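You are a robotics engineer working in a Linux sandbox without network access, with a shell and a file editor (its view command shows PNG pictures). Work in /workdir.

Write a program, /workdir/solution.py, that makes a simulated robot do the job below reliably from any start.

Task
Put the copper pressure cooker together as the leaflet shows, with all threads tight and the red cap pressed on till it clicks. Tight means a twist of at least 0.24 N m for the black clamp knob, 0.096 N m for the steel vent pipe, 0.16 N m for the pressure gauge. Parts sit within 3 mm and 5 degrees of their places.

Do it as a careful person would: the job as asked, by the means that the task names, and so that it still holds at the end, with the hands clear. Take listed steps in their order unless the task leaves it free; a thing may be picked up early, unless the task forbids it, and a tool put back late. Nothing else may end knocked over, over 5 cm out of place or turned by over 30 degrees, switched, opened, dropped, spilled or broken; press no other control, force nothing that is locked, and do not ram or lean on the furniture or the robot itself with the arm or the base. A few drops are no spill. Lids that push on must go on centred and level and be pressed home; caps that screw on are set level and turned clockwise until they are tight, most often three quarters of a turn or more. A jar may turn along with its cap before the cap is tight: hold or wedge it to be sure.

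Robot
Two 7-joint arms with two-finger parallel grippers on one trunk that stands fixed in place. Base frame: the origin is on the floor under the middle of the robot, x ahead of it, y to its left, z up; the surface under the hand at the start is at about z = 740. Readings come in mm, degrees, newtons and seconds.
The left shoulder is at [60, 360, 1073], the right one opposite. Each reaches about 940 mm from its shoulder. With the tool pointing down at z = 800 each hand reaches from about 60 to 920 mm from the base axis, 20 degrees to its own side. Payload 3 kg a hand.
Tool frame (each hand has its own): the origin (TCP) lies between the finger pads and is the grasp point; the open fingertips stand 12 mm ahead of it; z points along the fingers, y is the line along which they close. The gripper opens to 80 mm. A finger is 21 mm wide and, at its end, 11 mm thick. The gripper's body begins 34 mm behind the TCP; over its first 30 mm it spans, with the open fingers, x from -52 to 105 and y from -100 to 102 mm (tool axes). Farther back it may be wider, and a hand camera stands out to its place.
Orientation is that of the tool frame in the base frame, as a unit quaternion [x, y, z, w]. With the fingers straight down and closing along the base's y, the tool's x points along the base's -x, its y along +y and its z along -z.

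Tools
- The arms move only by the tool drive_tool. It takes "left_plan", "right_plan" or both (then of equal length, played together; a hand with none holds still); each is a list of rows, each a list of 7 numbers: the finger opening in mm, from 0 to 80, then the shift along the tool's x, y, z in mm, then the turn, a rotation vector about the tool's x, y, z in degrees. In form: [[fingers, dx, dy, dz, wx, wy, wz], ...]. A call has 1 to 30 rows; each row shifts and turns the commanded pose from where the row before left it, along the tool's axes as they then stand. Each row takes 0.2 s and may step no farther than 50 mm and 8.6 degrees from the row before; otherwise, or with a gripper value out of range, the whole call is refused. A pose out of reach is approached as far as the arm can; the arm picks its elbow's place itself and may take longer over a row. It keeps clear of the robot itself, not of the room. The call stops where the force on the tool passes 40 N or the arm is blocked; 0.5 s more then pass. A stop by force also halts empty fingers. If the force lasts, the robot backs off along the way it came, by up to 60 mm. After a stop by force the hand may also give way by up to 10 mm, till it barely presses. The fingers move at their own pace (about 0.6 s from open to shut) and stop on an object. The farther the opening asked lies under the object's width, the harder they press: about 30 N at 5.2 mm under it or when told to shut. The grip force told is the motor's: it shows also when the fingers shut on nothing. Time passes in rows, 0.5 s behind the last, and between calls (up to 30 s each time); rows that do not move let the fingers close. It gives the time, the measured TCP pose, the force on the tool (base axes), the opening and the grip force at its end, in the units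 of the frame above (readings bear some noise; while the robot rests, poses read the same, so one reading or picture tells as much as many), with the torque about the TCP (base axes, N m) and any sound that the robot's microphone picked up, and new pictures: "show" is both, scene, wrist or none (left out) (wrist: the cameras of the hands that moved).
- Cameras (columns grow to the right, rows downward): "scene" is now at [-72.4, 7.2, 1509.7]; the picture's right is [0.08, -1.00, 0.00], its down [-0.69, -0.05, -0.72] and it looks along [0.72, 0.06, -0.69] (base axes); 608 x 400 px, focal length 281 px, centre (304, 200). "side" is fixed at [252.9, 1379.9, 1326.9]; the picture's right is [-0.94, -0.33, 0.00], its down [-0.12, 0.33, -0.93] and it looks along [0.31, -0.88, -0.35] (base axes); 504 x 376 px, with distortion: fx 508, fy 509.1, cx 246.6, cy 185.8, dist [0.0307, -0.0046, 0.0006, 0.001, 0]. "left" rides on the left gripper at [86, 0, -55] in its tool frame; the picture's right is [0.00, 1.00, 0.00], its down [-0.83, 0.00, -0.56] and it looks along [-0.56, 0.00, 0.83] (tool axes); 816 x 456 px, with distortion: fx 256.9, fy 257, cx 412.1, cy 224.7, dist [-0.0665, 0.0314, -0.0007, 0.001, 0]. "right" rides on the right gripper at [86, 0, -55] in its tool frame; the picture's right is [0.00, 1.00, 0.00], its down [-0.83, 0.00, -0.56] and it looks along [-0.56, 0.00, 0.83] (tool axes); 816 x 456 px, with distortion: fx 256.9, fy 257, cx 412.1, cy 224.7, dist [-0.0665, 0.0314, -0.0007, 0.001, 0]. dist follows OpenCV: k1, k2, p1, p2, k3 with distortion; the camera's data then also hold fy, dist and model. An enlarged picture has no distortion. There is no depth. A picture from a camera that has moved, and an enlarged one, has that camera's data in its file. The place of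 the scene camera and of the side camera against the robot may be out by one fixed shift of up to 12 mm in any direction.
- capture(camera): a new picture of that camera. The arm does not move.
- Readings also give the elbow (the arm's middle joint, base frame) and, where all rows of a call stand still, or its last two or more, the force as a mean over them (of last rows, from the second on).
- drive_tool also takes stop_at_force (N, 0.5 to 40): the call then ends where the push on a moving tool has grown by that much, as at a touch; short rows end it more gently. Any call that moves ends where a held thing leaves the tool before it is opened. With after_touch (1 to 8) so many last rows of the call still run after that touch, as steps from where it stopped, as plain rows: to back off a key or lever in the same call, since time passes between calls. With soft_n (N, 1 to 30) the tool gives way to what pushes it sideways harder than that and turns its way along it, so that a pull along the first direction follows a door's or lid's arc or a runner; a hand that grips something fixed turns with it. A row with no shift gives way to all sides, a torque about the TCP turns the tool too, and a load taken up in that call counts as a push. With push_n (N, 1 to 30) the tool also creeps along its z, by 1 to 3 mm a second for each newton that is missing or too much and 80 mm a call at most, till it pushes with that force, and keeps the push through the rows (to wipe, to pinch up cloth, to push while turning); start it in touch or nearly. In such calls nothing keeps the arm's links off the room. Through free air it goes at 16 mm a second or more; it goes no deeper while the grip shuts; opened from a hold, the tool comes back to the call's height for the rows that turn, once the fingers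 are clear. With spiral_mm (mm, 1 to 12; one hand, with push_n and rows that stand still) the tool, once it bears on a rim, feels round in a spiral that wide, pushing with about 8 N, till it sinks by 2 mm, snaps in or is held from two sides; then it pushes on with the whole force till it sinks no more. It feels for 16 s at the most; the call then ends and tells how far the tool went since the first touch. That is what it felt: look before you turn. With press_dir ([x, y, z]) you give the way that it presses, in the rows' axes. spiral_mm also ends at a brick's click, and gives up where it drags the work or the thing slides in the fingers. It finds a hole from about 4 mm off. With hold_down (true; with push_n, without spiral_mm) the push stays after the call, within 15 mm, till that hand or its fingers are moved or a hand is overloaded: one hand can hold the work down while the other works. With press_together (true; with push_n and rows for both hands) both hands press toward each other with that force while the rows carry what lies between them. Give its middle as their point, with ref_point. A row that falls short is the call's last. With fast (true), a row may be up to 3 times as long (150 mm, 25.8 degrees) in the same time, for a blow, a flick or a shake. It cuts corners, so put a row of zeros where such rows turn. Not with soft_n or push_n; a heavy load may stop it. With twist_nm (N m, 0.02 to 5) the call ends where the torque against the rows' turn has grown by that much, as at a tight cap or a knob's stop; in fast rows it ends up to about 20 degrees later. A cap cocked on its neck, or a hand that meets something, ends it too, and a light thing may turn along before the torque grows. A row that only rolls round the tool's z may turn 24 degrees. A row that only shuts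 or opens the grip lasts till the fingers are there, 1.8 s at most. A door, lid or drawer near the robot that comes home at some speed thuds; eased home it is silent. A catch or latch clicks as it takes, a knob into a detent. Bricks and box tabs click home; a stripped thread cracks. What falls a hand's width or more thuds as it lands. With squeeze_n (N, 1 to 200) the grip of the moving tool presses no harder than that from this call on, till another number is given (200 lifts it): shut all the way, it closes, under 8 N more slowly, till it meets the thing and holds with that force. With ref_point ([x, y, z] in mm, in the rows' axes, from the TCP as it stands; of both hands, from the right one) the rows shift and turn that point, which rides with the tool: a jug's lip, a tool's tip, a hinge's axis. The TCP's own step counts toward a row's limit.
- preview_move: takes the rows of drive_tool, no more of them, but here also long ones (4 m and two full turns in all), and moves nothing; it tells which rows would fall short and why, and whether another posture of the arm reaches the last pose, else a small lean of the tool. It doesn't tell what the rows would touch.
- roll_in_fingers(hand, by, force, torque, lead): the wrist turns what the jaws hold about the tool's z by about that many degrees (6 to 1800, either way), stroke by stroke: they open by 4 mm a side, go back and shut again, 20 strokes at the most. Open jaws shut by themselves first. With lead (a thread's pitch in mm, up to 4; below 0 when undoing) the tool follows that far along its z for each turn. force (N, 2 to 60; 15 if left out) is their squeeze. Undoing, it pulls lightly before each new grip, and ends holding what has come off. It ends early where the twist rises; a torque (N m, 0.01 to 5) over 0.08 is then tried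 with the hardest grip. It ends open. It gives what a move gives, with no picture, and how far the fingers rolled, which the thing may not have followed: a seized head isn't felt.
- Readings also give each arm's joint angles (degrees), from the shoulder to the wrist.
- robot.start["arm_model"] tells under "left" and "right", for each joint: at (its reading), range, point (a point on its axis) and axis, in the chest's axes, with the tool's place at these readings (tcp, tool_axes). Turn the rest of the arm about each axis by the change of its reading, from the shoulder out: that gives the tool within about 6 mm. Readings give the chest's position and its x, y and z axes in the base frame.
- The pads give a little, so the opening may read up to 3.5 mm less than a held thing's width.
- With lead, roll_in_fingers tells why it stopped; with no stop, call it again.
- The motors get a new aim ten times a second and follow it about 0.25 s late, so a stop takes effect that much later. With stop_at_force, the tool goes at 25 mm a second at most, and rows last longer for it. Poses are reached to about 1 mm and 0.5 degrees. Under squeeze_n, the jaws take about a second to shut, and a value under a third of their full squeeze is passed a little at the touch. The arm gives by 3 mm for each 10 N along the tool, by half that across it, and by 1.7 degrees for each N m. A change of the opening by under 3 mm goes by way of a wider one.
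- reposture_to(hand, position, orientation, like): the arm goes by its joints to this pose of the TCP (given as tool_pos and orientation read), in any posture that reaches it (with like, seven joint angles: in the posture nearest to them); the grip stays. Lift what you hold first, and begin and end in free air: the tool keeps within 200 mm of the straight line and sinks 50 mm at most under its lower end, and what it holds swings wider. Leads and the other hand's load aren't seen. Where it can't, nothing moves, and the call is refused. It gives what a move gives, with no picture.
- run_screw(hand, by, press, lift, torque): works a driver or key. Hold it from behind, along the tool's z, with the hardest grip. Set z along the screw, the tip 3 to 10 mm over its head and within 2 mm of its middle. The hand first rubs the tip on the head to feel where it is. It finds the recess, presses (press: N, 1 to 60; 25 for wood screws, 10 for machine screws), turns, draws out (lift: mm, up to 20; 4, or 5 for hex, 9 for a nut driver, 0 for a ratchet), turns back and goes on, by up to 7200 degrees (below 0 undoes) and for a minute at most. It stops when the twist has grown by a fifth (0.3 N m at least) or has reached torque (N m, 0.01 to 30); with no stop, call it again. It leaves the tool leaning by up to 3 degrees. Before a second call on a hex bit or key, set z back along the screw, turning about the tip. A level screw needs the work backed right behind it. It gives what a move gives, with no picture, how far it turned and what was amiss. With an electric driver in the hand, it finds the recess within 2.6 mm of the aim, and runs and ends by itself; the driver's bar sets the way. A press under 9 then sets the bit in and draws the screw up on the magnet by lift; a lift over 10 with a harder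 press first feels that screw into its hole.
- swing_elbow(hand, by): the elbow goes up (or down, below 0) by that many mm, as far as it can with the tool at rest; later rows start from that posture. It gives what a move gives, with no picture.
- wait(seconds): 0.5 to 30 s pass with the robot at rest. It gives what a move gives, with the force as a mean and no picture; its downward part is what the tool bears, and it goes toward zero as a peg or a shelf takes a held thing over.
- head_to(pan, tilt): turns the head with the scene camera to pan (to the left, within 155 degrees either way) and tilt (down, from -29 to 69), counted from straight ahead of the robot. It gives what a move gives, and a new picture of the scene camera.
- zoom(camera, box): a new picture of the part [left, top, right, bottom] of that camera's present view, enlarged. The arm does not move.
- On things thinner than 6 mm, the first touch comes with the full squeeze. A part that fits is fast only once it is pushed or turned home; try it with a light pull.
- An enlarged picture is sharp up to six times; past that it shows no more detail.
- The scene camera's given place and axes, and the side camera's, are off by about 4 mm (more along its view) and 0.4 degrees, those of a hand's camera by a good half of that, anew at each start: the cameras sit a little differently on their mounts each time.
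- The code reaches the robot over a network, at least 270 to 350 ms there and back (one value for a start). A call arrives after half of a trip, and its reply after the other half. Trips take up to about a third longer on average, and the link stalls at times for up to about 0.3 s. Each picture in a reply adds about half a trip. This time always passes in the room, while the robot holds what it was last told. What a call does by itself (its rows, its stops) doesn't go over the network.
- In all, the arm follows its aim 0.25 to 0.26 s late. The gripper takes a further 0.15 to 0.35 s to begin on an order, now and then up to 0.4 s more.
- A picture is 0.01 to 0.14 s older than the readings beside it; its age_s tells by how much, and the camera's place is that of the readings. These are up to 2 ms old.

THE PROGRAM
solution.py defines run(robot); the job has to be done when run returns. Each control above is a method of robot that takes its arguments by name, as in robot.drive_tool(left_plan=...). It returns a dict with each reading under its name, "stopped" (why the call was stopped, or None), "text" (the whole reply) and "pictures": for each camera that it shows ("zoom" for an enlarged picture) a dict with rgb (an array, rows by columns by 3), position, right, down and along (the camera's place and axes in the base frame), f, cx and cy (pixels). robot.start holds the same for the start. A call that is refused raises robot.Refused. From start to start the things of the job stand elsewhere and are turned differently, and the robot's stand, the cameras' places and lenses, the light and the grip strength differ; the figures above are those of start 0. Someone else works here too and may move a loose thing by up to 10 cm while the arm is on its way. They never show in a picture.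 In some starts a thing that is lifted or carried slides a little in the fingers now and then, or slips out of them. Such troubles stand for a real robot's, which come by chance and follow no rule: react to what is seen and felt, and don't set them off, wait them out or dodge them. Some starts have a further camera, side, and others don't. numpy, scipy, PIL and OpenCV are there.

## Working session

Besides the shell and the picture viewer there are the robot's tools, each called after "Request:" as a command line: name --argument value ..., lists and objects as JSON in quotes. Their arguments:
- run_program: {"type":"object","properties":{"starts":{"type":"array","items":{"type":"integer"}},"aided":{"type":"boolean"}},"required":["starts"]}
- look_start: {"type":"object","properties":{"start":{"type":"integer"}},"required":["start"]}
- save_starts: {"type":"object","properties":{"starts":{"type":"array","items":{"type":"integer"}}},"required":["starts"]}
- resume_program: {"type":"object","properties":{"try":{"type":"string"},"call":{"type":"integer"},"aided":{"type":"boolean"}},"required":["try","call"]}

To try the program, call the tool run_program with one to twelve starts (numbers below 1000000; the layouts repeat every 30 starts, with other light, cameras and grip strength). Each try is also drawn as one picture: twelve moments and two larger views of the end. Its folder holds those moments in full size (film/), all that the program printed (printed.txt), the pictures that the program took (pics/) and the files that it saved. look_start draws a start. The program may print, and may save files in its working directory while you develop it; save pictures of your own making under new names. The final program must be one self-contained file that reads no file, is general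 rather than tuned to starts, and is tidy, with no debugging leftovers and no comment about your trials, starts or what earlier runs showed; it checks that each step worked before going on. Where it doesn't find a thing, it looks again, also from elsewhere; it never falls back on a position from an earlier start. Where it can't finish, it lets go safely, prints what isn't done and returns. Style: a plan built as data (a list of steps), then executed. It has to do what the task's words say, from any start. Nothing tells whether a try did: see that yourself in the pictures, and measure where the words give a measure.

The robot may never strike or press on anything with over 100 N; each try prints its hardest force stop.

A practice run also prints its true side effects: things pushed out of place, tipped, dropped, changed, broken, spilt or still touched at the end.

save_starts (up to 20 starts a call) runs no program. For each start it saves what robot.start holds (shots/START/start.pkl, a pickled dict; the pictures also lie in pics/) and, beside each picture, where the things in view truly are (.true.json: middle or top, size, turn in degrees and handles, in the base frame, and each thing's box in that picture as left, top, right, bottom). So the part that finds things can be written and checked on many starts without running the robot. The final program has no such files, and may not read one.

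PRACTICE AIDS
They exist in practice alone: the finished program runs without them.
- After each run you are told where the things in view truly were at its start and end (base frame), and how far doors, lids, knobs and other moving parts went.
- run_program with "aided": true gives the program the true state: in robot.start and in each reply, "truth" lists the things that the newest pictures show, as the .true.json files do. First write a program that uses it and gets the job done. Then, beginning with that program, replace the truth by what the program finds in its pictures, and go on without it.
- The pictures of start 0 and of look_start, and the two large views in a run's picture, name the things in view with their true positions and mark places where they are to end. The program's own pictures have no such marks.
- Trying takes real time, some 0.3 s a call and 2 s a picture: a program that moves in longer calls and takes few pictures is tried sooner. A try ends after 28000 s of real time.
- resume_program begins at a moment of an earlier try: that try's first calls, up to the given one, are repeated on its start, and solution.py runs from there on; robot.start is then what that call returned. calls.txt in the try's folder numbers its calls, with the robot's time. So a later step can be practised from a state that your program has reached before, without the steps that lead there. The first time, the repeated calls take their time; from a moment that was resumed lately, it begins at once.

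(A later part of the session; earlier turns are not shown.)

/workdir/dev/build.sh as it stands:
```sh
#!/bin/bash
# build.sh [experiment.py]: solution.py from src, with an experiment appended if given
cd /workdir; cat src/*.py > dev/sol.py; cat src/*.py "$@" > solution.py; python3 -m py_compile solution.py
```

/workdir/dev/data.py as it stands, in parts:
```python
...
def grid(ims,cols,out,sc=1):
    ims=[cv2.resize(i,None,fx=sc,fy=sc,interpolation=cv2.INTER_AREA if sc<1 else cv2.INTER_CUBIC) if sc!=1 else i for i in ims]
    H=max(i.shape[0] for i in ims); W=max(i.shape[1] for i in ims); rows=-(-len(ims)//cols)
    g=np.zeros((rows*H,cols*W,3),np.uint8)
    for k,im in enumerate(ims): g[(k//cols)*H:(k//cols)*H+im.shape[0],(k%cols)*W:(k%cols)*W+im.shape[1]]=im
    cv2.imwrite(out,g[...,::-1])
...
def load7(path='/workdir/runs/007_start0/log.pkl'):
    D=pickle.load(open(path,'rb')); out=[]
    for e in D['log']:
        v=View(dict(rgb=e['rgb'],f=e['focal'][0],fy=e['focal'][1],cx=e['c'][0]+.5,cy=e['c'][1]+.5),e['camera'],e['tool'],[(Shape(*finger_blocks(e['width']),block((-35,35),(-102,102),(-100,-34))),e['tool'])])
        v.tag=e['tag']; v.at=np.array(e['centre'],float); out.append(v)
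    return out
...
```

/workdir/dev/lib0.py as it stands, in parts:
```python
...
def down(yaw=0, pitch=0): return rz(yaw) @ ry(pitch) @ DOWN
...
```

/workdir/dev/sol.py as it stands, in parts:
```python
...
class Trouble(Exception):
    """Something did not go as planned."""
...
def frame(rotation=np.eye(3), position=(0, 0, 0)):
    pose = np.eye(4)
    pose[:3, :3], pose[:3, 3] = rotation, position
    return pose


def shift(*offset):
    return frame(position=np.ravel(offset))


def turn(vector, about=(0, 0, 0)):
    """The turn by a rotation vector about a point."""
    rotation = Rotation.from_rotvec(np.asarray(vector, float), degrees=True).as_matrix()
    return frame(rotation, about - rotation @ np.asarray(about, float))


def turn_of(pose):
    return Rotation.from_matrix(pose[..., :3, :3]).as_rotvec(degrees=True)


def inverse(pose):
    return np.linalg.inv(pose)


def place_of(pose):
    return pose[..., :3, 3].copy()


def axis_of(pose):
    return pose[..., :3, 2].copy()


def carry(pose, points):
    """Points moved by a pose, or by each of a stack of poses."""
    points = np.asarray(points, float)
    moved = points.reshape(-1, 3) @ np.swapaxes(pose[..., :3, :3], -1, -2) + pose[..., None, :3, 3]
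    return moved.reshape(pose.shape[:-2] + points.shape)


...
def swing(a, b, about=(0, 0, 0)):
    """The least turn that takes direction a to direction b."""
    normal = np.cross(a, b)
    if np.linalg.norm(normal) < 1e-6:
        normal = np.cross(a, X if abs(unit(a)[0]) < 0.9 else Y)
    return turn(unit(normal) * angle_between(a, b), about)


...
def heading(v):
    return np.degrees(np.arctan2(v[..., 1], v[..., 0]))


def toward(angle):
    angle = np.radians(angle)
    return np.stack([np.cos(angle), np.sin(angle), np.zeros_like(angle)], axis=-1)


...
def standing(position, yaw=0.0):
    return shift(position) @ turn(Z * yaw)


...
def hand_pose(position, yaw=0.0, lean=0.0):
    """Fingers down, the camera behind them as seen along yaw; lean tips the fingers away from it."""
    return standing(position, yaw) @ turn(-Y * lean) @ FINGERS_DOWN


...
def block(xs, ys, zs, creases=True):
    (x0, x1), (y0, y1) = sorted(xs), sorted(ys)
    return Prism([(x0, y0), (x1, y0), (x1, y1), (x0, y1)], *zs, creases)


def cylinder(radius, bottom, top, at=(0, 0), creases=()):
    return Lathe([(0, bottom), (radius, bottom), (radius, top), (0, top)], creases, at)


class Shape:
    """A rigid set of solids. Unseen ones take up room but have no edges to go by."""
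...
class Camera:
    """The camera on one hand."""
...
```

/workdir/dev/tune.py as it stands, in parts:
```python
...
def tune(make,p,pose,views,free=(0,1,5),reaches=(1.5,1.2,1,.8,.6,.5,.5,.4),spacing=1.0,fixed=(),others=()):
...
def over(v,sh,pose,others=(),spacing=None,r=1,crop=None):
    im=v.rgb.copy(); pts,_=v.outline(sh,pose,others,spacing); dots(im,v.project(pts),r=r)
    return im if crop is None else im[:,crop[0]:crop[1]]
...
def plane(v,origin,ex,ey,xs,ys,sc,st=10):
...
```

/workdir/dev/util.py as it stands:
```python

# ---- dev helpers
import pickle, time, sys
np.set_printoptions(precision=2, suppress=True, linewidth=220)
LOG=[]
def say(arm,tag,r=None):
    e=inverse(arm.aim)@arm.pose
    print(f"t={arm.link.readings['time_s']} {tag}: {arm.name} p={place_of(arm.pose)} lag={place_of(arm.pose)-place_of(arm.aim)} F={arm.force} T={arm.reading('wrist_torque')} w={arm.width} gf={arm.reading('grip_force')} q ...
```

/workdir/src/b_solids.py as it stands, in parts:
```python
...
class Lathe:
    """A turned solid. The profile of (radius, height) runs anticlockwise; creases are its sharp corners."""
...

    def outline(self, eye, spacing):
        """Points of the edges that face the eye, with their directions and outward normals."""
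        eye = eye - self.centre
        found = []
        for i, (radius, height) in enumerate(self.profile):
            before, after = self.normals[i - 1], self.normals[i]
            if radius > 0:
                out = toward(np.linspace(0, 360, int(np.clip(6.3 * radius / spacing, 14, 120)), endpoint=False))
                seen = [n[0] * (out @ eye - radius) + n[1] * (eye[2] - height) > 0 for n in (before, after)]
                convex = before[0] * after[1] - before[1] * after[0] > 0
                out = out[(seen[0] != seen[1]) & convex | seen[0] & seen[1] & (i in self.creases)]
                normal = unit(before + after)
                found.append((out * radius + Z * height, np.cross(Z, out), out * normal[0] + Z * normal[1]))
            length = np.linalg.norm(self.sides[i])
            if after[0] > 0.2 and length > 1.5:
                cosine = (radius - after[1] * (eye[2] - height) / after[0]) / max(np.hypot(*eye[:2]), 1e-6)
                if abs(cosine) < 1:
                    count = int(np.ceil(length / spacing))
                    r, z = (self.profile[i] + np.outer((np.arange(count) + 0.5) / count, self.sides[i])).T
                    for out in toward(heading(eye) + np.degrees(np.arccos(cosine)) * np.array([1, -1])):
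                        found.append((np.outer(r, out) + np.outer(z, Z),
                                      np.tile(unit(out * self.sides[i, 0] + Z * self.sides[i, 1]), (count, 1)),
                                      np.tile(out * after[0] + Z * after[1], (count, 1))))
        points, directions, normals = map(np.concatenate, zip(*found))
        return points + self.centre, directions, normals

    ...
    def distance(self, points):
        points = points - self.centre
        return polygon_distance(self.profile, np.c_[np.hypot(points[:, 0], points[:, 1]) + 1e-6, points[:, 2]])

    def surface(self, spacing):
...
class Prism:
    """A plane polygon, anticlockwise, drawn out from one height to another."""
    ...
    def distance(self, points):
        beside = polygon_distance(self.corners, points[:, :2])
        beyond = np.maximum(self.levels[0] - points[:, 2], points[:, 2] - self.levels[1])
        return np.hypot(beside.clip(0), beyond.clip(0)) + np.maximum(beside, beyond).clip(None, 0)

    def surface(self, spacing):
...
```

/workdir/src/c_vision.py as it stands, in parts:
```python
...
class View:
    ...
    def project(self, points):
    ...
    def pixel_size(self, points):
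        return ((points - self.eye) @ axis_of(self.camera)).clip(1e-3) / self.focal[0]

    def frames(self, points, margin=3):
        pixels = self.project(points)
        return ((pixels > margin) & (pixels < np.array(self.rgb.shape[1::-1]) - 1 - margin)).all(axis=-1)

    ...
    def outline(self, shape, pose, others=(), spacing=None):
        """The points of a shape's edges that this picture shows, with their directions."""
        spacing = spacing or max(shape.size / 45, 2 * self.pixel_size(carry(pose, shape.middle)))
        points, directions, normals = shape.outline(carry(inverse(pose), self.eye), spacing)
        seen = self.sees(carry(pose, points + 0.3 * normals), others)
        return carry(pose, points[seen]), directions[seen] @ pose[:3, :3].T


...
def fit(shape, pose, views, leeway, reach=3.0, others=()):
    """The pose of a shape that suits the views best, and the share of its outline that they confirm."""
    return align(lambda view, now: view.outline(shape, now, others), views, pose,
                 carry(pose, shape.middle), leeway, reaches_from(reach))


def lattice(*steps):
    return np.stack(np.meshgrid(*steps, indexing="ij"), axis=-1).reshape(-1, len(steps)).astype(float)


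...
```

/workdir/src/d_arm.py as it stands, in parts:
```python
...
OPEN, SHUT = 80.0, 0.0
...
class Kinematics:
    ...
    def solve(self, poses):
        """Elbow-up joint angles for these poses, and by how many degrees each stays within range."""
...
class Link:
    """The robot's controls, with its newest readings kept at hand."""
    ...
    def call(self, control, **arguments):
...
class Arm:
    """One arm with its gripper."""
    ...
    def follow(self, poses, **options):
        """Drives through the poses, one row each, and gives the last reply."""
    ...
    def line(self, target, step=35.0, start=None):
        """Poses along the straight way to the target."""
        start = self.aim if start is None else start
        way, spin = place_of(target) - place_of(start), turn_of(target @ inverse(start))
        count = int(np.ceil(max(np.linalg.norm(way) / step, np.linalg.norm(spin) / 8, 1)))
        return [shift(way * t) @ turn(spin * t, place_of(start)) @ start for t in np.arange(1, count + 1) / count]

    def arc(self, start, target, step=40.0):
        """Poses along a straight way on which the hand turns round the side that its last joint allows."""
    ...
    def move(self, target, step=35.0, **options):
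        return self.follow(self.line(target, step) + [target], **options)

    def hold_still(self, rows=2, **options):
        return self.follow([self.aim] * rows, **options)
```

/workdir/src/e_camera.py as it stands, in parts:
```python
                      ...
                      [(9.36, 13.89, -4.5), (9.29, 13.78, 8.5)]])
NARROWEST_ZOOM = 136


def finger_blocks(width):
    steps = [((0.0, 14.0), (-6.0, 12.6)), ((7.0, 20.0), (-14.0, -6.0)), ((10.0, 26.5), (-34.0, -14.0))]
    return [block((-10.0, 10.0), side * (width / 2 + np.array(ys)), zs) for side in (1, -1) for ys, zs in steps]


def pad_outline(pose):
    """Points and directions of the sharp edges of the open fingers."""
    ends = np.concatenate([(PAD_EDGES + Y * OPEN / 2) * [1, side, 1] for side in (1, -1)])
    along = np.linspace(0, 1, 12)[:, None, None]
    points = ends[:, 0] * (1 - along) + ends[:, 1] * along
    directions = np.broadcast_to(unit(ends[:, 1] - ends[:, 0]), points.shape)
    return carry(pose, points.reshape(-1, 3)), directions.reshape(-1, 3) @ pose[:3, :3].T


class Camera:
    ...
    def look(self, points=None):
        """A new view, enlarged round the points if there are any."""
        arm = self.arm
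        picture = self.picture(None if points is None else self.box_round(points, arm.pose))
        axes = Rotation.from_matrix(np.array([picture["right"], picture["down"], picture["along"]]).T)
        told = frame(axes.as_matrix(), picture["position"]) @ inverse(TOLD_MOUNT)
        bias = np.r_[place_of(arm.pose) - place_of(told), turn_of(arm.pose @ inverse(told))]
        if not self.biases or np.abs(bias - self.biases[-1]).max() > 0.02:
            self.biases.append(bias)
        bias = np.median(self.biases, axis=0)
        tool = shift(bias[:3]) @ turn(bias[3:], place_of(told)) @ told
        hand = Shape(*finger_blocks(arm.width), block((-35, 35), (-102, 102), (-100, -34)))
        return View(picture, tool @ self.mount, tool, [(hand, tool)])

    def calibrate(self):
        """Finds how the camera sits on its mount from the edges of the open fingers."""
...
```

```bash
cd /workdir/dev && python3 -c "
from tune import *
V=load7('/workdir/runs/008_start0/log.pkl'); L=pickle.load(open('/workdir/runs/008_start0/log.pkl','rb'))['log']
ims=[]
for i in (0,12):
    T=L[i]['other']; ims.append(plane(V[i],place_of(T),T[:3,0],-T[:3,2],(-110,130),(-20,150),2.4,20))
for i in (4,8):
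    T=L[i]['other']; ims.append(plane(V[i],place_of(T),T[:3,1],-T[:3,2],(-120,120),(-20,150),2.4,20))
ims.append(cv2.resize(V[2].rgb,None,fx=.7,fy=.7))
T=L[7]['other']; ims.append(plane(V[7],place_of(T)+T[:3,0]*9*np.sign((V[7].eye-place_of(T))@T[:3,0]),T[:3,1],-T[:3,2],(-35,35),(-15,35),8,5))
grid(ims,3,'../v/m.png')
"
```

```text
(no output)
```

View /workdir/v/m.png

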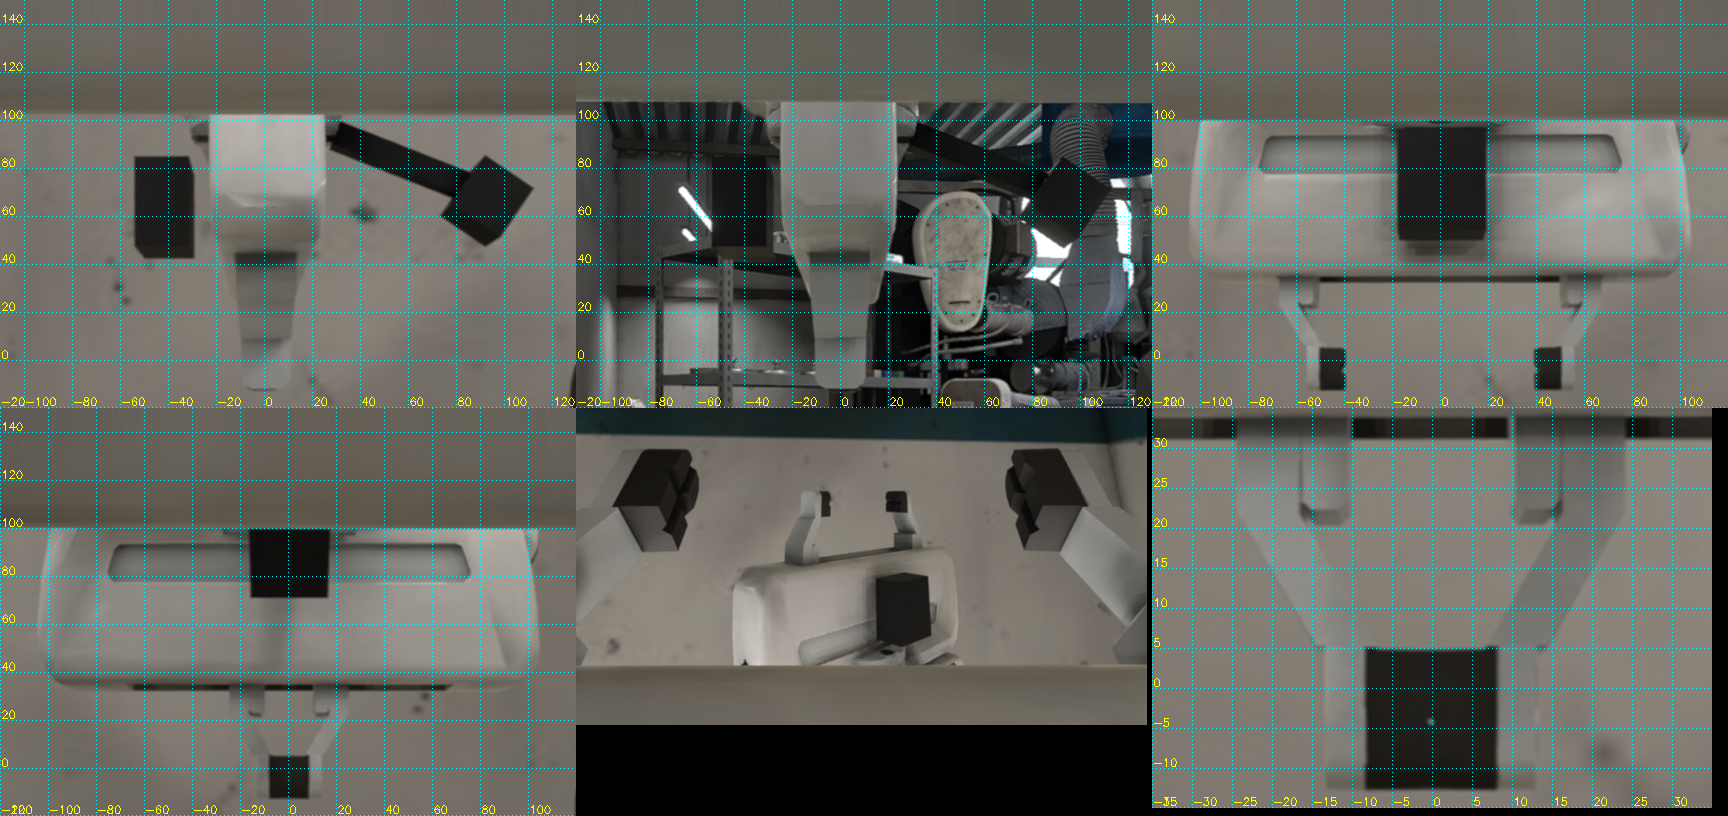

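```bash
cd /workdir/dev && cat > m3.py <<'EOF'
from tune import *
import inspect
V=load7()
def board(L=150,w=27,h=8,pr=2.2,ph=15,p=50):
    return Shape(block((-w,w),(-L,L),(0,h)),*[cylinder(pr,h,ph,(0,p*k)) for k in np.arange(-2.5,3)])
p={k:v.default for k,v in inspect.signature(board).parameters.items()}
P=standing((593,146,740))
ims=[plane(V[47],carry(P,[0,0,8]),Y,-X,(-180,180),(-50,50),4)]
p,P=tune(board,p,P,[V[i] for i in list(range(11,34))+[45,47]],reaches=(3,2,1.5,1,.7,.6),spacing=1.5)
ims+=[np.hstack([over(V[i],board(**p),P) for i in (12,31)])]
grid(ims,1,'../v/m.png')
EOF
python3 m3.py
```

```text
{'L': 150.59, 'w': 25.87, 'h': 7.31, 'pr': 2.25, 'ph': 13.21, 'p': 50.01} weak: []
[593.38 145.65 740.  ] [0.   0.   0.03] support 0.62
```

View /workdir/v/m.png

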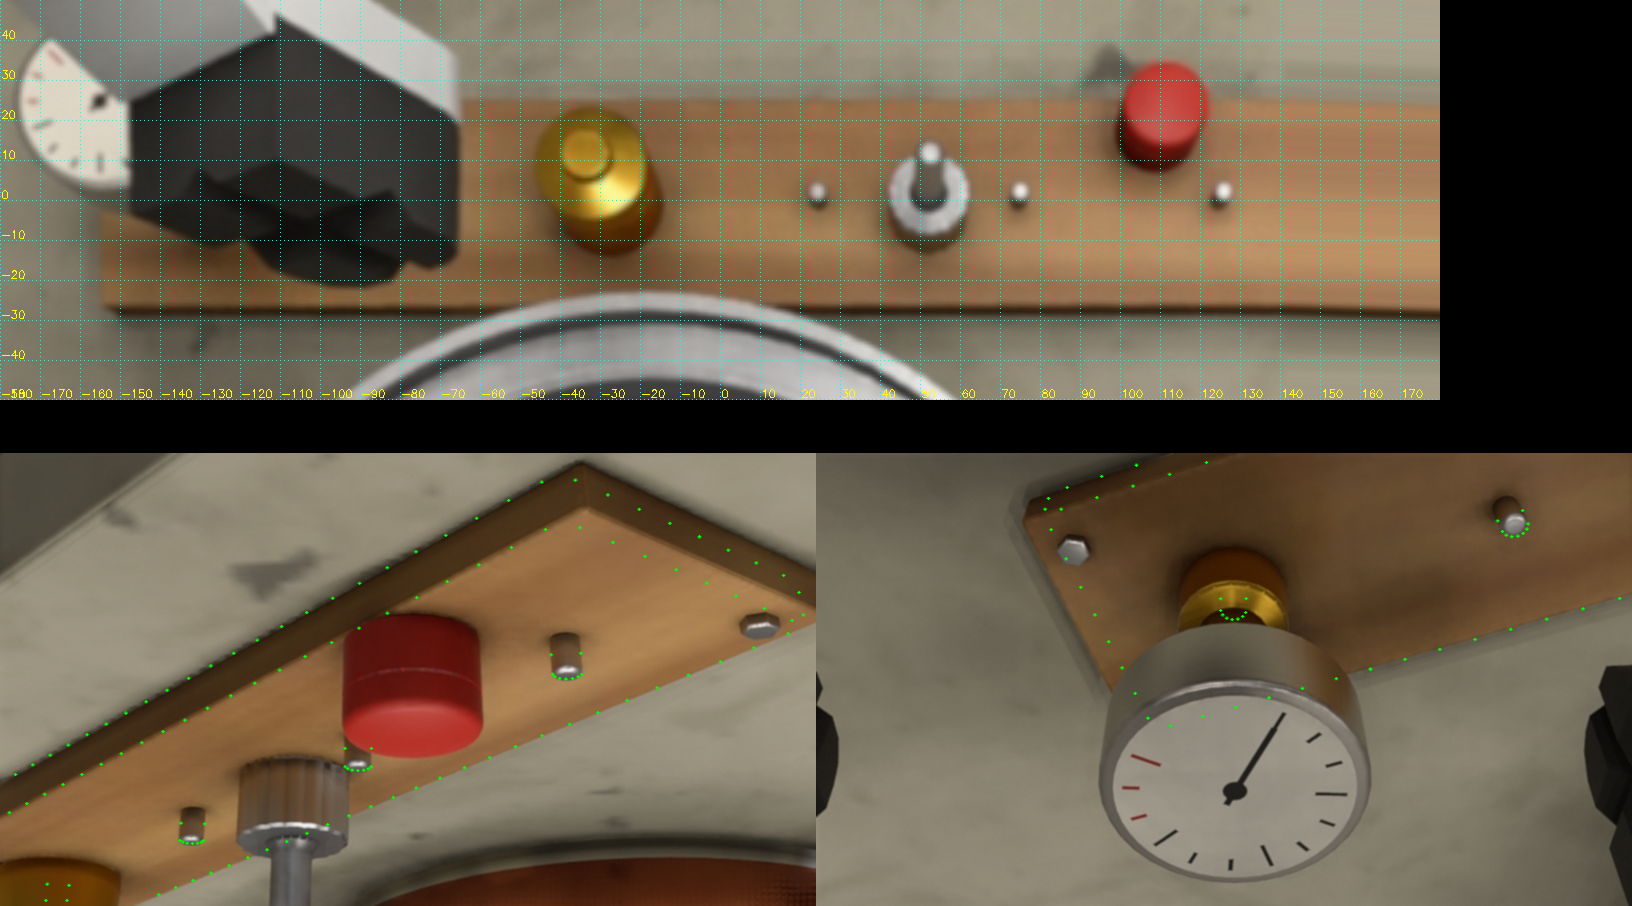

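```bash
cd /workdir && python3 - <<'EOF'
s=open('src/e_camera.py').read()
a=s.index('def finger_blocks'); b=s.index('def pad_outline')
s=s[:a]+'''def finger_blocks(width):
    steps = [((0.0, 13.6), (-5.0, 12.5)), ((7.5, 19.0), (-13.0, -5.0)), ((11.0, 25.0), (-33.0, -13.0))]
    return [block((-9.3, 9.3), side * (width / 2 + np.array(ys)), zs) for side in (1, -1) for ys, zs in steps]


def finger_points(width):
    return Shape(*finger_blocks(width)).surface(4.5)


'''+s[b:]
s=s.replace('''NARROWEST_ZOOM = 136
''','''PAD_MIDDLE = 3.7
PALM = block((-21, 21), (-102, 102), (-100, -33))
HAND_POINTS = np.concatenate([
    PALM.surface(8), block((-53, -29), (-17, 17), (-85, -43)).surface(8), cylinder(50, -240, -100).surface(16),
    carry(turn(X * 90), Prism([(20, -100), (90, -84), (108, -69), (89, -46), (72, -60), (20, -88)], -17, 17).surface(8))])
NARROWEST_ZOOM = 136
''')
s=s.replace("Shape(*finger_blocks(arm.width), block((-35, 35), (-102, 102), (-100, -34)))","Shape(*finger_blocks(arm.width), PALM)")
open('src/e_camera.py','w').write(s)

s=open('src/b_solids.py').read()
s=s.replace('''    def outline(self, eye, spacing):
        """The visible edge points with their directions and normals, all in the shape's own frame."""
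        points, directions, normals = map(np.concatenate, zip(*(s.outline(eye, spacing) for s in self.seen)))
''','''    def outline(self, eye, spacing, framed):
        """The visible edge points with their directions and normals, all in the shape's own frame."""
        edges = [np.concatenate(kind) for kind in zip(*(solid.outline(eye, spacing) for solid in self.seen))]
        points, directions, normals = np.array(edges)[:, framed(edges[0])]
''')
s=s.replace("14, 120)","14, 240)")
open('src/b_solids.py','w').write(s)
s=open('src/c_vision.py').read()
s=s.replace('''        spacing = spacing or max(shape.size / 45, 2 * self.pixel_size(carry(pose, shape.middle)))
        points, directions, normals = shape.outline(carry(inverse(pose), self.eye), spacing)
''','''        pixel = np.linalg.norm(carry(pose, shape.middle) - self.eye) / self.focal[0]
        spacing = spacing or np.clip(shape.size / 45, 2 * pixel, 12 * pixel)
        points, directions, normals = shape.outline(carry(inverse(pose), self.eye), spacing,
                                                    lambda edge: self.frames(carry(pose, edge)))
''')
open('src/c_vision.py','w').write(s)

s=open('src/d_arm.py').read()
s+='''
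    def settle(self, target, within=0.35):
        """Nudges the aim till the hand reads as being at the target; the joints stick a little."""
        for _ in range(6):
            way, spin = place_of(target) - place_of(self.pose), turn_of(target @ inverse(self.pose))
            if np.linalg.norm(way) < within and np.linalg.norm(spin) < within:
                break
            aim = shift(0.85 * way) @ turn(0.85 * spin, place_of(self.aim)) @ self.aim
            self.follow(self.line(aim) + [aim] * 2)

    def set_fingers(self, opening, **options):
        self.opening = float(np.clip(opening, SHUT, OPEN))
        return self.hold_still(4, **options)
'''
open('src/d_arm.py','w').write(s)
EOF
cat > src/f_parts.py <<'EOF'


# ---------------------------------------------------------------------------------------------
# The parts. Each has its origin in the middle of its foot; the pot's handles and the lid's ears lie along x.
# ---------------------------------------------------------------------------------------------

STUDS = [(-110.0, 0.0), (110.0, 0.0)]
PIPE_POST, CAP_POST, GAUGE_POST = (-43.45, -30.45), (43.45, -30.45), (0.0, 53.0)
TURN_STEP = 15


def hexagon(radius, at):
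    return toward(np.arange(30.0, 390, 60))[:, :2] * radius + at


def post(radius, bottom, top, at):
    return Lathe([(0, bottom), (radius, bottom), (radius, top - 1), (radius - 1, top), (0, top)], at=at)


def lobes():
    angles = np.arange(0.0, 360, 10)
    return toward(angles)[:, :2] * (16.6 - 1.28 * np.cos(np.radians(6 * angles)))[:, None]


POT = Shape(
    Lathe([(0, 0), (76, 0), (77.7, 1), (77.7, 86), (90.5, 86), (90.5, 93.75), (87.4, 93.75), (87.4, 89.7),
           (76.25, 89.7), (76.25, 6.1), (74, 4), (0, 4)], creases=(5, 6, 7, 8, 9)),
    *[block((0.71 * x, 1.14 * x), (-23.3, 23.3), (73.4, 83.9), creases=False) for x, _ in STUDS],
    *[post(3.97, 83, 120, at) for at in STUDS])
TRIVET = Shape(block((-66.9, 66.9), (-1, 1), (0, 15.5)), block((-1, 1), (-66.9, 66.9), (0, 15.4)))
INSERT = Shape(Lathe([(0, 0), (70.9, 0), (71.7, 36), (70.1, 36), (69.3, 4.8), (3.95, 3), (3.95, 49), (9.85, 49),
                      (9.85, 61.3), (0, 61.3)], creases=(3, 4, 8)))
RING = Shape(Lathe([(76.4, 0), (85.5, 0), (85.5, 9.8), (76.4, 9.8)], creases=(2, 3)))
LID = Shape(
    Lathe([(0, 0), (74, 0), (74, 6.9), (89.1, 6.9), (89.1, 10.7), (76.9, 10.7), (71.4, 17), (50, 18), (0, 18)], (4, 5)),
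    Lathe([(0, 17), (13.8, 17), (13.8, 20.8), (6.75, 20.8), (6.75, 34.2), (12.7, 34.2), (15.7, 36.6), (15.7, 45.3),
           (13.3, 48.8), (0, 48.8)]),
    *[Lathe([(4.9, 7), (14.65, 7), (14.65, 10.6), (4.9, 10.6)], (2, 3), at) for at in STUDS],
    Prism(hexagon(7.8, PIPE_POST), 16, 19.35), post(2.55, 17, 27.9, PIPE_POST),
    Prism(hexagon(8.9, GAUGE_POST), 16, 19.45), post(4.7, 17, 28.7, GAUGE_POST),
    cylinder(10.9, 16, 19.5, CAP_POST, creases=(2,)), post(5.95, 17, 27.3, CAP_POST),
    unseen=[block((0.78 * x, 0.93 * x), (-12, 12), (6.6, 11.1)) for x, _ in STUDS])
KNOB = Shape(Prism(lobes(), 9.5, 17, creases=False),
             Lathe([(4.2, 0), (9.6, 0), (9.6, 10.5), (9.8, 11.5), (9.8, 18.55), (4.2, 18.55)], creases=(0, 1, 4, 5)))
PIPE = Shape(Lathe([(0, 0), (9.9, 0), (9.9, 11.2), (3.55, 11.2), (3.55, 30), (2.45, 31.85), (0, 31.85)], (1, 2, 3)))
CAP = Shape(Lathe([(0, 0), (10.3, 0), (10.3, 13.25), (6.1, 15.2), (0, 16)], creases=(1, 2)))
GAUGE = Shape(Lathe([(0, 0), (9.3, 0), (9.3, 9.9), (5.7, 12.45), (5.7, 33.55), (18.95, 33.55), (18.95, 45.05),
                     (16.85, 45.9), (0, 45.9)], creases=(1, 2, 3, 5, 6, 7)))
WEIGHT = Shape(Lathe([(0, 0), (13.3, 0), (13.3, 20.35), (5.75, 22.7), (5.75, 25.1), (0, 25.6)], (1, 2, 3, 4)))
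BOARD = Shape(block((-155, 155), (-26, 26), (0, 7.6)), *[cylinder(2.25, 7, 13.3, (x, 0)) for x in range(-125, 150, 50)])


@dataclass(eq=False)
class Grip:
    """A pose of the hand in a part's frame, the width between the pads, and how little it is liked."""
    pose: np.ndarray
    width: float
    cost: float


def grips(places, width, yaws=(0,), leans=(0, 8, 16, 25, 35, 45), cost=0.0):
    """Grips with the middle of the pads at one of the places, the first of which is the best."""
    return [Grip(hand_pose(place, yaw, lean) @ shift(0, 0, -PAD_MIDDLE), width, cost + rank + min(abs(lean), 90) / 8)
            for rank, place in enumerate(places) for yaw in yaws for lean in {*leans, *-np.array(leans)}]


@dataclass(eq=False)
class Part:
    name: str
    shape: Shape
    period: float = 360.0
    grips: list = field(default_factory=list)
    pose: np.ndarray = None
    base: "Part" = None

    def __post_init__(self):
        self.points = self.shape.surface(max(2.5, self.shape.size / 40))
        self.turns = np.array([turn(Z * angle) for angle in np.arange(0, 360, self.period)])

    @property
    def middle(self):
        return carry(self.pose, self.shape.middle)


def kit():
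    """The things on the table, by name."""
    any_lean = (0, 8, 16, 25, 35, 45, 55, 70, 80, 90, 100, 110, 125, 135, 145, 155, 165, 180)

    def round_grips(heights, width):
        return grips(np.outer(heights, Z), width, leans=any_lean)

    parts = [
        Part("pot", POT, 180), Part("board", BOARD, 180),
        Part("trivet", TRIVET, 90, grips([(0, 0, 19.5)], 20, yaws=(45,), leans=(0,))
             + grips([(15, 0, 19.5), (-15, 0, 19.5)], 2, cost=2)),
        Part("insert", INSERT, TURN_STEP, grips([(0, 0, 55)], 19.7) + grips([(0, 71, 33)], 1.6, yaws=(0, 180), cost=8)),
        Part("ring", RING, TURN_STEP, grips([(0, 81, 12.5)], 9, yaws=(0, 180))),
        Part("lid", LID, 360, grips([(0, 0, 41)], 31.4, yaws=range(0, 360, TURN_STEP), leans=(0, 8, 16, 25))),
        Part("left knob", KNOB, 60, round_grips((16, 13), 31.5)),
        Part("right knob", KNOB, 60, round_grips((16, 13), 31.5)),
        Part("vent pipe", PIPE, TURN_STEP, round_grips((11, 14, 6), 19.8)),
        Part("cap", CAP, TURN_STEP, round_grips((11.5, 14.5, 7), 20.6)),
        Part("gauge", GAUGE, TURN_STEP, round_grips((39.5,), 37.9)),
        Part("weight", WEIGHT, TURN_STEP, round_grips((14, 18, 10), 26.6))]
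    return {part.name: part for part in parts}
EOF
cat > src/g_cell.py <<'EOF'


# ---------------------------------------------------------------------------------------------
# The work place: what stands where, and ways for the hands that keep clear of it
# ---------------------------------------------------------------------------------------------

GRIP_GAP = 4.5
LEAST_SLACK, LEAST_ROOM, TRAVEL_ROOM = 3.0, 1.0, 20.0


def raised(pose, height):
    return shift(0, 0, height) @ pose


class Cell:
    """The two hands and the things on the table."""

    def __init__(self, robot):
        self.link = Link(robot)
        self.arms = [Arm(self.link, name) for name in ("left", "right")]
        self.cameras = {arm: Camera(arm) for arm in self.arms}
        self.parts = kit()
        self.table = 740.0
        self.loads = {}

    def standing_parts(self, but=()):
        held = [part for part, _ in self.loads.values()]
        return [part for part in self.parts.values() if part.pose is not None and part not in (*but, *held)]

    def scenery(self, but=()):
        """Shapes and poses of all that may hide something."""
        return [(part.shape, part.pose) for part in self.standing_parts(but)]

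    def room(self, poses, points, but=(), within=8.0):
        """For each pose, how near the points that it carries come to the table or to a part."""
        cloud = carry(np.reshape(poses, (-1, 4, 4)), points)
        least = np.minimum(cloud[..., 2].min(axis=1) - self.table, within)
        for part in self.standing_parts(but):
            corners = carry(part.pose, lattice(*part.shape.box.T))
            near = cloud[..., 2] < corners[:, 2].max() + within
            near[near] = ((cloud[near] > corners.min(axis=0) - within) & (cloud[near] < corners.max(axis=0) + within)).all(-1)
            if near.any():
                np.minimum.at(least, np.nonzero(near)[0], part.shape.distance(carry(inverse(part.pose), cloud[near]), within))
        return least

    def bulk(self, arm):
        """Points of a hand and of what it holds, in the tool's frame."""
        points = [HAND_POINTS, finger_points(max(arm.width, arm.opening))]
        if arm in self.loads:
            part, hold = self.loads[arm]
            points.append(carry(hold, part.points))
        return np.concatenate(points)

    def travel(self, arm, target):
        """Up, across at the lowest level that is clear, and down."""
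        start, bulk = arm.aim, self.bulk(arm)
        for level in max(start[2, 3], target[2, 3]) + np.arange(0, 400, 15):
            ends = [raised(pose, level - pose[2, 3]) for pose in (start, target)]
            way = [ends[0], *arm.arc(*ends)]
            if self.room(way, bulk, within=TRAVEL_ROOM).min() >= TRAVEL_ROOM:
                break
        reply = arm.follow(arm.line(ends[0], 25) + way + [ends[1]] + arm.line(target, 25, ends[1]) + [target])
        if reply["stopped"]:
            raise Trouble(f"the {arm.name} hand was stopped on its way")

    def park(self, arm):
        home = hand_pose((430, arm.side * 520, self.table + 280))
        if np.linalg.norm(place_of(inverse(home) @ arm.aim)) > 10:
            self.travel(arm, home)

    def use(self, arm):
        for other in self.arms:
            if other is not arm:
                self.park(other)

    def pose_costs(self, arm, poses, opening, but=()):
        """How awkward each of these hand poses is to come down to; infinite where it can't be done."""
        joints, slack = arm.kinematics.solve(np.concatenate([poses, raised(poses, 70)]))
        slack = slack.reshape(2, -1).min(axis=0)
        costs = np.where(slack >= LEAST_SLACK, (14 - slack).clip(0) / 4, np.inf)
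        costs += np.abs(joints[:len(poses), 6] - arm.kinematics.limits[6].mean()) / 200
        points = np.concatenate([HAND_POINTS, finger_points(opening)])
        for height in (0, 15, 35, 60):
            fine = np.isfinite(costs)
            if fine.any():
                room = self.room(raised(poses[fine], height), points, but)
                costs[fine] += np.where(room >= LEAST_ROOM, (4 - room).clip(0) / 3, np.inf)
        return costs
EOF
cat > dev/x.py <<'EOF'

# ---- experiment helpers
NAMES={'pot':'pot','trivet':'trivet','insert':'insert','ring':'ring','lid':'lid','weight':'weight','pipe':'vent pipe','cap':'cap','gauge':'gauge'}
def from_truth(cell,truth):
    kn=['left knob','right knob']
    for t in truth:
        k=t['name'].split()[-1]
        n=kn.pop(0) if k=='knob' else NAMES.get(k)
        if n: cell.parts[n].pose=standing((*t['centre'][:2],t['foot_top_z'][0]),t['yaw'])
    cell.parts['board'].pose=shift(-147,0,0)@cell.parts['pot'].pose
NPIC=[0]
def show(views,things,tag):
    ims=[]
    for v in views:
        im=np.ascontiguousarray(v.rgb.copy())
        for sh,pose in things:
            for p in v.project(v.outline(sh,pose,[t for t in things if t[1] is not pose])[0]): cv2.circle(im,tuple(np.round(p*16).astype(int)),16,(0,255,0),-1,cv2.LINE_AA,4)
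        ims.append(cv2.resize(im,(816,456)))
    NPIC[0]+=1; cv2.imwrite('d%03d_%s.jpg'%(NPIC[0],tag.replace(' ','_')),np.hstack(ims)[...,::-1])
def pp(P): return f"{place_of(P)} tilt {turn_of(swing(Z,axis_of(P)))[:2]} yaw {heading(P[:3,0]):.1f}"
def start(robot):
    cell=Cell(robot)
    for a in cell.arms:
        cell.park(a); cell.travel(a,hand_pose((600,a.side*400,1000))); cell.cameras[a].calibrate(); cell.park(a)
    return cell
def options(cell,part,goal,rise=0,arms=None):
    best=(np.inf,)
    for g in sorted(part.grips,key=lambda g:g.cost):
        if g.cost>=best[0]: break
        for a in arms or cell.arms:
            P=part.pose@part.turns@g.pose; c=cell.pose_costs(a,P,g.width+2*GRIP_GAP)
            if not np.isfinite(c.min()): continue
            for r in np.arange(0,rise+.1,2)[::1] if rise<10 else np.arange(rise-16,rise,2):
                Q=raised(goal,r)@part.turns@g.pose; d=cell.pose_costs(a,Q,g.width+5,but=[part])
                if g.cost+c.min()+d.min()+r/4<best[0]: best=(g.cost+c.min()+d.min()+r/4,a,g,c.argmin(),d.argmin(),r)
    print(part.name,'option',best[0],best[1].name,pp(best[2].pose),best[3:]); return best[1:]
def look_fit(cell,a,part,lee,reach,views,tag,pts=None):
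    views.append(cell.cameras[a].look(carry(part.pose,part.points) if pts is None else pts))
    part.pose,s=fit(part.shape,part.pose,views,lee,reach,cell.scenery([part])); print('  fit',part.name,tag,pp(part.pose),round(s,2)); return s
def held(cell,a,tag=''):
    part,hold=cell.loads[a]; v=cell.cameras[a].look(carry(a.pose@hold,part.points))
    P,s=fit(part.shape,v.tool@hold,[v],(1.5,1.5,1.5,3,3,3),2.5); h2=inverse(v.tool)@P
    print('  held',part.name,tag,'change',place_of(h2)-place_of(hold),turn_of(h2@inverse(hold)),round(s,2),'w',a.width); cell.loads[a]=(part,h2); show([v],[(part.shape,P)],'held'+tag); return h2
def pick(cell,a,part,g,i):
    cell.use(a); part.pose=part.pose@part.turns[i]; a.opening=OPEN; views=[]
    cell.travel(a,raised(part.pose@g.pose,110)); look_fit(cell,a,part,(3,3,.5,.5,.5,3),4,views,'high')
    a.opening=g.width+2*GRIP_GAP
    a.move(raised(part.pose@g.pose,40)); look_fit(cell,a,part,(3,3,.5,.5,.5,3),2,views,'low'); show(views,[(part.shape,part.pose)],'pick')
    T=part.pose@g.pose; a.settle(raised(T,20),.6); r=a.move(raised(a.aim,-20),5,stop_at_force=8); a.settle(T,.5); say(a,'down',r)
    r=a.set_fingers(SHUT); say(a,'shut',r)
    cell.loads[a]=(part,inverse(a.pose)@part.pose)
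    r=a.move(raised(a.aim,30),8); a.hold_still(4); say(a,'lifted',r); held(cell,a)
def hover(cell,a,goal_fn,j,height,base,pts_fn):
    part,hold=cell.loads[a]; views=[]
    cell.travel(a,raised(goal_fn()@part.turns[j]@inverse(hold),height+50))
    sc=cell.scenery([base])
    for h in (height,None):
        v=cell.cameras[a].look(pts_fn()); v.blinds.append((part.shape,v.tool@hold)); views.append(v)
        if h is None: v=cell.cameras[a].look(); v.blinds.append((part.shape,v.tool@hold)); views.append(v)
        base.pose,s=fit(base.shape,base.pose,views,(2,2,.5,.3,.3,1.5),2.5,sc); print('  fit',base.name,pp(base.pose),round(s,2))
        if h is None: hold=held(cell,a,'hover')
        T=raised(goal_fn()@part.turns[j]@inverse(hold),height); a.move(T); a.settle(T)
    show(views,[(base.shape,base.pose),(part.shape,views[-1].tool@hold)],'hover'); say(a,'hover'); print('   part-goal',place_of(a.pose@hold)-place_of(goal_fn()))
def release(cell,a,gap=5):
    part,hold=cell.loads.pop(a); part.pose=a.pose@hold
    r=a.set_fingers(a.width+gap); say(a,'open',r); r=a.move(raised(a.aim,60),10); say(a,'up',r); a.opening=OPEN
def inspect_(cell,a,part,goal,tag):
    views=[]; c=place_of(goal); az=heading(c-a.kinematics.shoulder)
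    for dy in (-35,35):
        cell.travel(a,hand_pose((*(c-toward(az+dy)*45)[:2],cell.table+205),az+dy,-5)); views.append(cell.cameras[a].look(carry(goal,part.points)))
    P,s=fit(part.shape,part.pose,views,(3,3,3,3,3,4),4,cell.scenery([part])); part.pose=P
    print('CHECK',part.name,tag,pp(P),'vs goal',place_of(P)-place_of(goal),round(s,2)); show(views,[(part.shape,P)]+cell.scenery([part])[:1],'check')
EOF
cat > dev/e7.py <<'EOF'
def run(robot):
    cell=start(robot); from_truth(cell,robot.start['truth']); P=cell.parts; pot=P['pot']
    for name,z,rise,height in (('trivet',4,44,100),('insert',20,0,85),('ring',89.7,4,15),('lid',93.5,0,22)):
        part=P[name]; goal=lambda:pot.pose@shift(0,0,z)
        if name=='ring':
            a=cell.arms[0]; cell.use(a); cell.travel(a,hand_pose((720,500,1000))); from_truth2=[t for t in cell.link.call('capture',camera='left')['truth'] if 'ring' in t['name']][0]; part.pose=standing((*from_truth2['centre'][:2],740))
        a,g,i,j,r=options(cell,part,goal(),rise)
        pick(cell,a,part,g,i); hover(cell,a,goal,j,height,pot,lambda:carry(pot.pose,pot.points))
        hold=cell.loads[a][1]; left=(a.pose@hold)[2,3]-goal()[2,3]
        if left-r>12: rr=a.move(raised(a.aim,-(left-r-8)),4,stop_at_force=5); say(a,'down',rr); a.settle(raised(goal()@part.turns[j]@inverse(hold),r+8)); left=r+8
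        rr=a.move(raised(a.aim,-(left-r+(0 if name=='trivet' else 3))),1,stop_at_force=4); say(a,'touch',rr); print('   part-goal',place_of(a.pose@hold)-place_of(goal()))
        release(cell,a,8 if name=='trivet' else 5)
        if name=='trivet': part.pose=goal()
        inspect_(cell,a,part,goal(),'')
    for a in cell.arms: cell.park(a)
EOF
dev/build.sh dev/util.py dev/x.py dev/e7.py
```

```text
(no output)
```

Request:
run_program --starts '[0]' --aided true

```text
start 0: the program crashed; ended at 286 s after 163 calls; force stops 1, the hardest at 46 N; side effects: none; picture: runs/009_start0/film.png
truly, at the start (base frame, mm): copper cooker pot middle [740.0, 146.0, 800.0], turned -90.0 degrees; cross trivet middle [851.0, 349.0, 748.0], turned -47.0 degrees; steel steamer insert middle [883.0, -63.0, 771.0], turned -103.0 degrees; blue sealing ring middle [752.0, 483.0, 745.0], turned -65.0 degrees; steel cooker lid middle [701.0, -266.0, 764.0], turned 127.0 degrees; brass valve weight middle [594.0, 119.0, 761.0], turned -87.0 degrees; black clamp knob middle [584.0, 366.0, 749.0], turned -5.0 degrees; black clamp knob middle [732.0, 499.0, 749.0], turned 54.0 degrees; steel vent pipe middle [597.0, 198.0, 764.0], turned -106.0 degrees; red safety cap middle [576.0, 255.0, 756.0], turned 15.0 degrees; pressure gauge middle [593.0, 21.0, 771.0], turned -90.0 degrees
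truly, at the end (base frame, mm): copper cooker pot middle [740.0, 146.0, 800.0], turned -90.0 degrees; cross trivet middle [741.0, 147.0, 753.0], turned -90.0 degrees; steel steamer insert middle [741.0, 146.0, 792.0], turned -60.0 degrees; blue sealing ring middle [738.0, 234.0, 808.0], turned -89.0 degrees; steel cooker lid middle [701.0, -266.0, 764.0], turned 127.0 degrees; brass valve weight middle [594.0, 119.0, 761.0], turned -87.0 degrees; black clamp knob middle [584.0, 366.0, 749.0], turned -5.0 degrees; black clamp knob middle [732.0, 499.0, 749.0], turned 54.0 degrees; steel vent pipe middle [597.0, 198.0, 764.0], turned -106.0 degrees; red safety cap middle [576.0, 255.0, 756.0], turned 15.0 degrees; pressure gauge middle [593.0, 21.0, 771.0], turned -90.0 degrees; leaflet middle [1104.0, 146.0, 873.0], turned -90.0 degrees
.6 gf=29.5 q=[ -6.  61. -13.  68.  14.  53. -51.] stop=None extra=["left joints allow a turn about the tool's z of: [180.0, -180.0]"]
  held ring  change [0.5  0.03 0.18] [ 0.11 -0.36 -0.  ] 0.7 w 7.6
  fit pot [740.18 145.56 740.41] tilt [-0.04  0.11] yaw -89.9 0.54
  fit pot [740.21 145.54 740.39] tilt [-0.08  0.1 ] yaw -89.9 0.51
  held ring hover change [-0.12 -0.05  0.47] [-0.3  -0.07 -0.  ] 0.67 w 7.5
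t=267.1 hover: left p=[805.  322.  912.7] lag=[0. 0. 0.] F=[1.1 0.  0.1] T=[ 0.03 -0.04  0.  ] w=7.5 gf=30.0 q=[-38.  78.  81.  69. -76.  86. -19.]
   part-goal [  3.38 123.55  65.64]
t=268.5 down: left p=[805.1 322.  912.5] lag=[0. 0. 0.] F=[ 0.5  0.  -0.4] T=[ 0.08 -0.03  0.01] w=7.5 gf=30.0 q=[-38.  78.  81.  69. -76.  86. -19.] stop=None extra=['left hand out of reach, approached as far as the arm can: row 2 (row 2: the arm would meet the other arm; short by 3.0 mm and 0.0 degrees)', "left joints allow a turn about the tool's z of: [190.0, 0.0]"]
t=278.6 touch: left p=[805.  322.9 909. ] lag=[0. 0. 0.] F=[-0.4  0.8 -0.8] T=[ 0.06 -0.02 -0.02] w=7.5 gf=30.2 q=[-38.  83.  87.  69. -83.  90. -18.] stop=None extra=["left joints allow a turn about the tool's z of: [190.0, 0.0]"]
   part-goal [  3.36 124.41  62.09]
t=280.7 open: left p=[805. 323. 909.] lag=[0.  0.1 0. ] F=[-0.3 -0.1  0.3] T=[0.   0.01 0.01] w=13.0 gf=0.1 q=[-38.  83.  87.  69. -83.  90. -18.] stop=None extra=["left joints allow a turn about the tool's z of: [190.0, 0.0]"]
t=282.9 up: left p=[805.  321.5 969.3] lag=[ 0.  -1.4  0.3] F=[ 0.5 -0.1  0.1] T=[ 0.   -0.03 -0.01] w=13.0 gf=0.0 q=[-37.  79.  90.  66. -81.  95. -19.] stop=None extra=["left joints allow a turn about the tool's z of: [190.0, -140.0]"]
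Traceback (most recent call last):
  File "solution.py", line 1021, in run
    inspect_(cell,a,part,goal(),'')
    ~~~~~~~~^^^^^^^^^^^^^^^^^^^^^^^
  File "solution.py", line 1005, in inspect_
    cell.travel(a,hand_pose((*(c-toward(az+dy)*45)[:2],cell.table+205),az+dy,-5)); views.append(cell.cameras[a].look(carry(goal,part.points)))
    ~~~~~~~~~~~^^^^^^^^^^^^^^^^^^^^^^^^^^^^^^^^^^^^^^^^^^^^^^^^^^^^^^^^^^^^^^^^^^
  File "solution.py", line 903, in travel
    raise Trouble(f"the {arm.name} hand was stopped on its way")
<run_path>.Trouble: the left hand was stopped on its way
```

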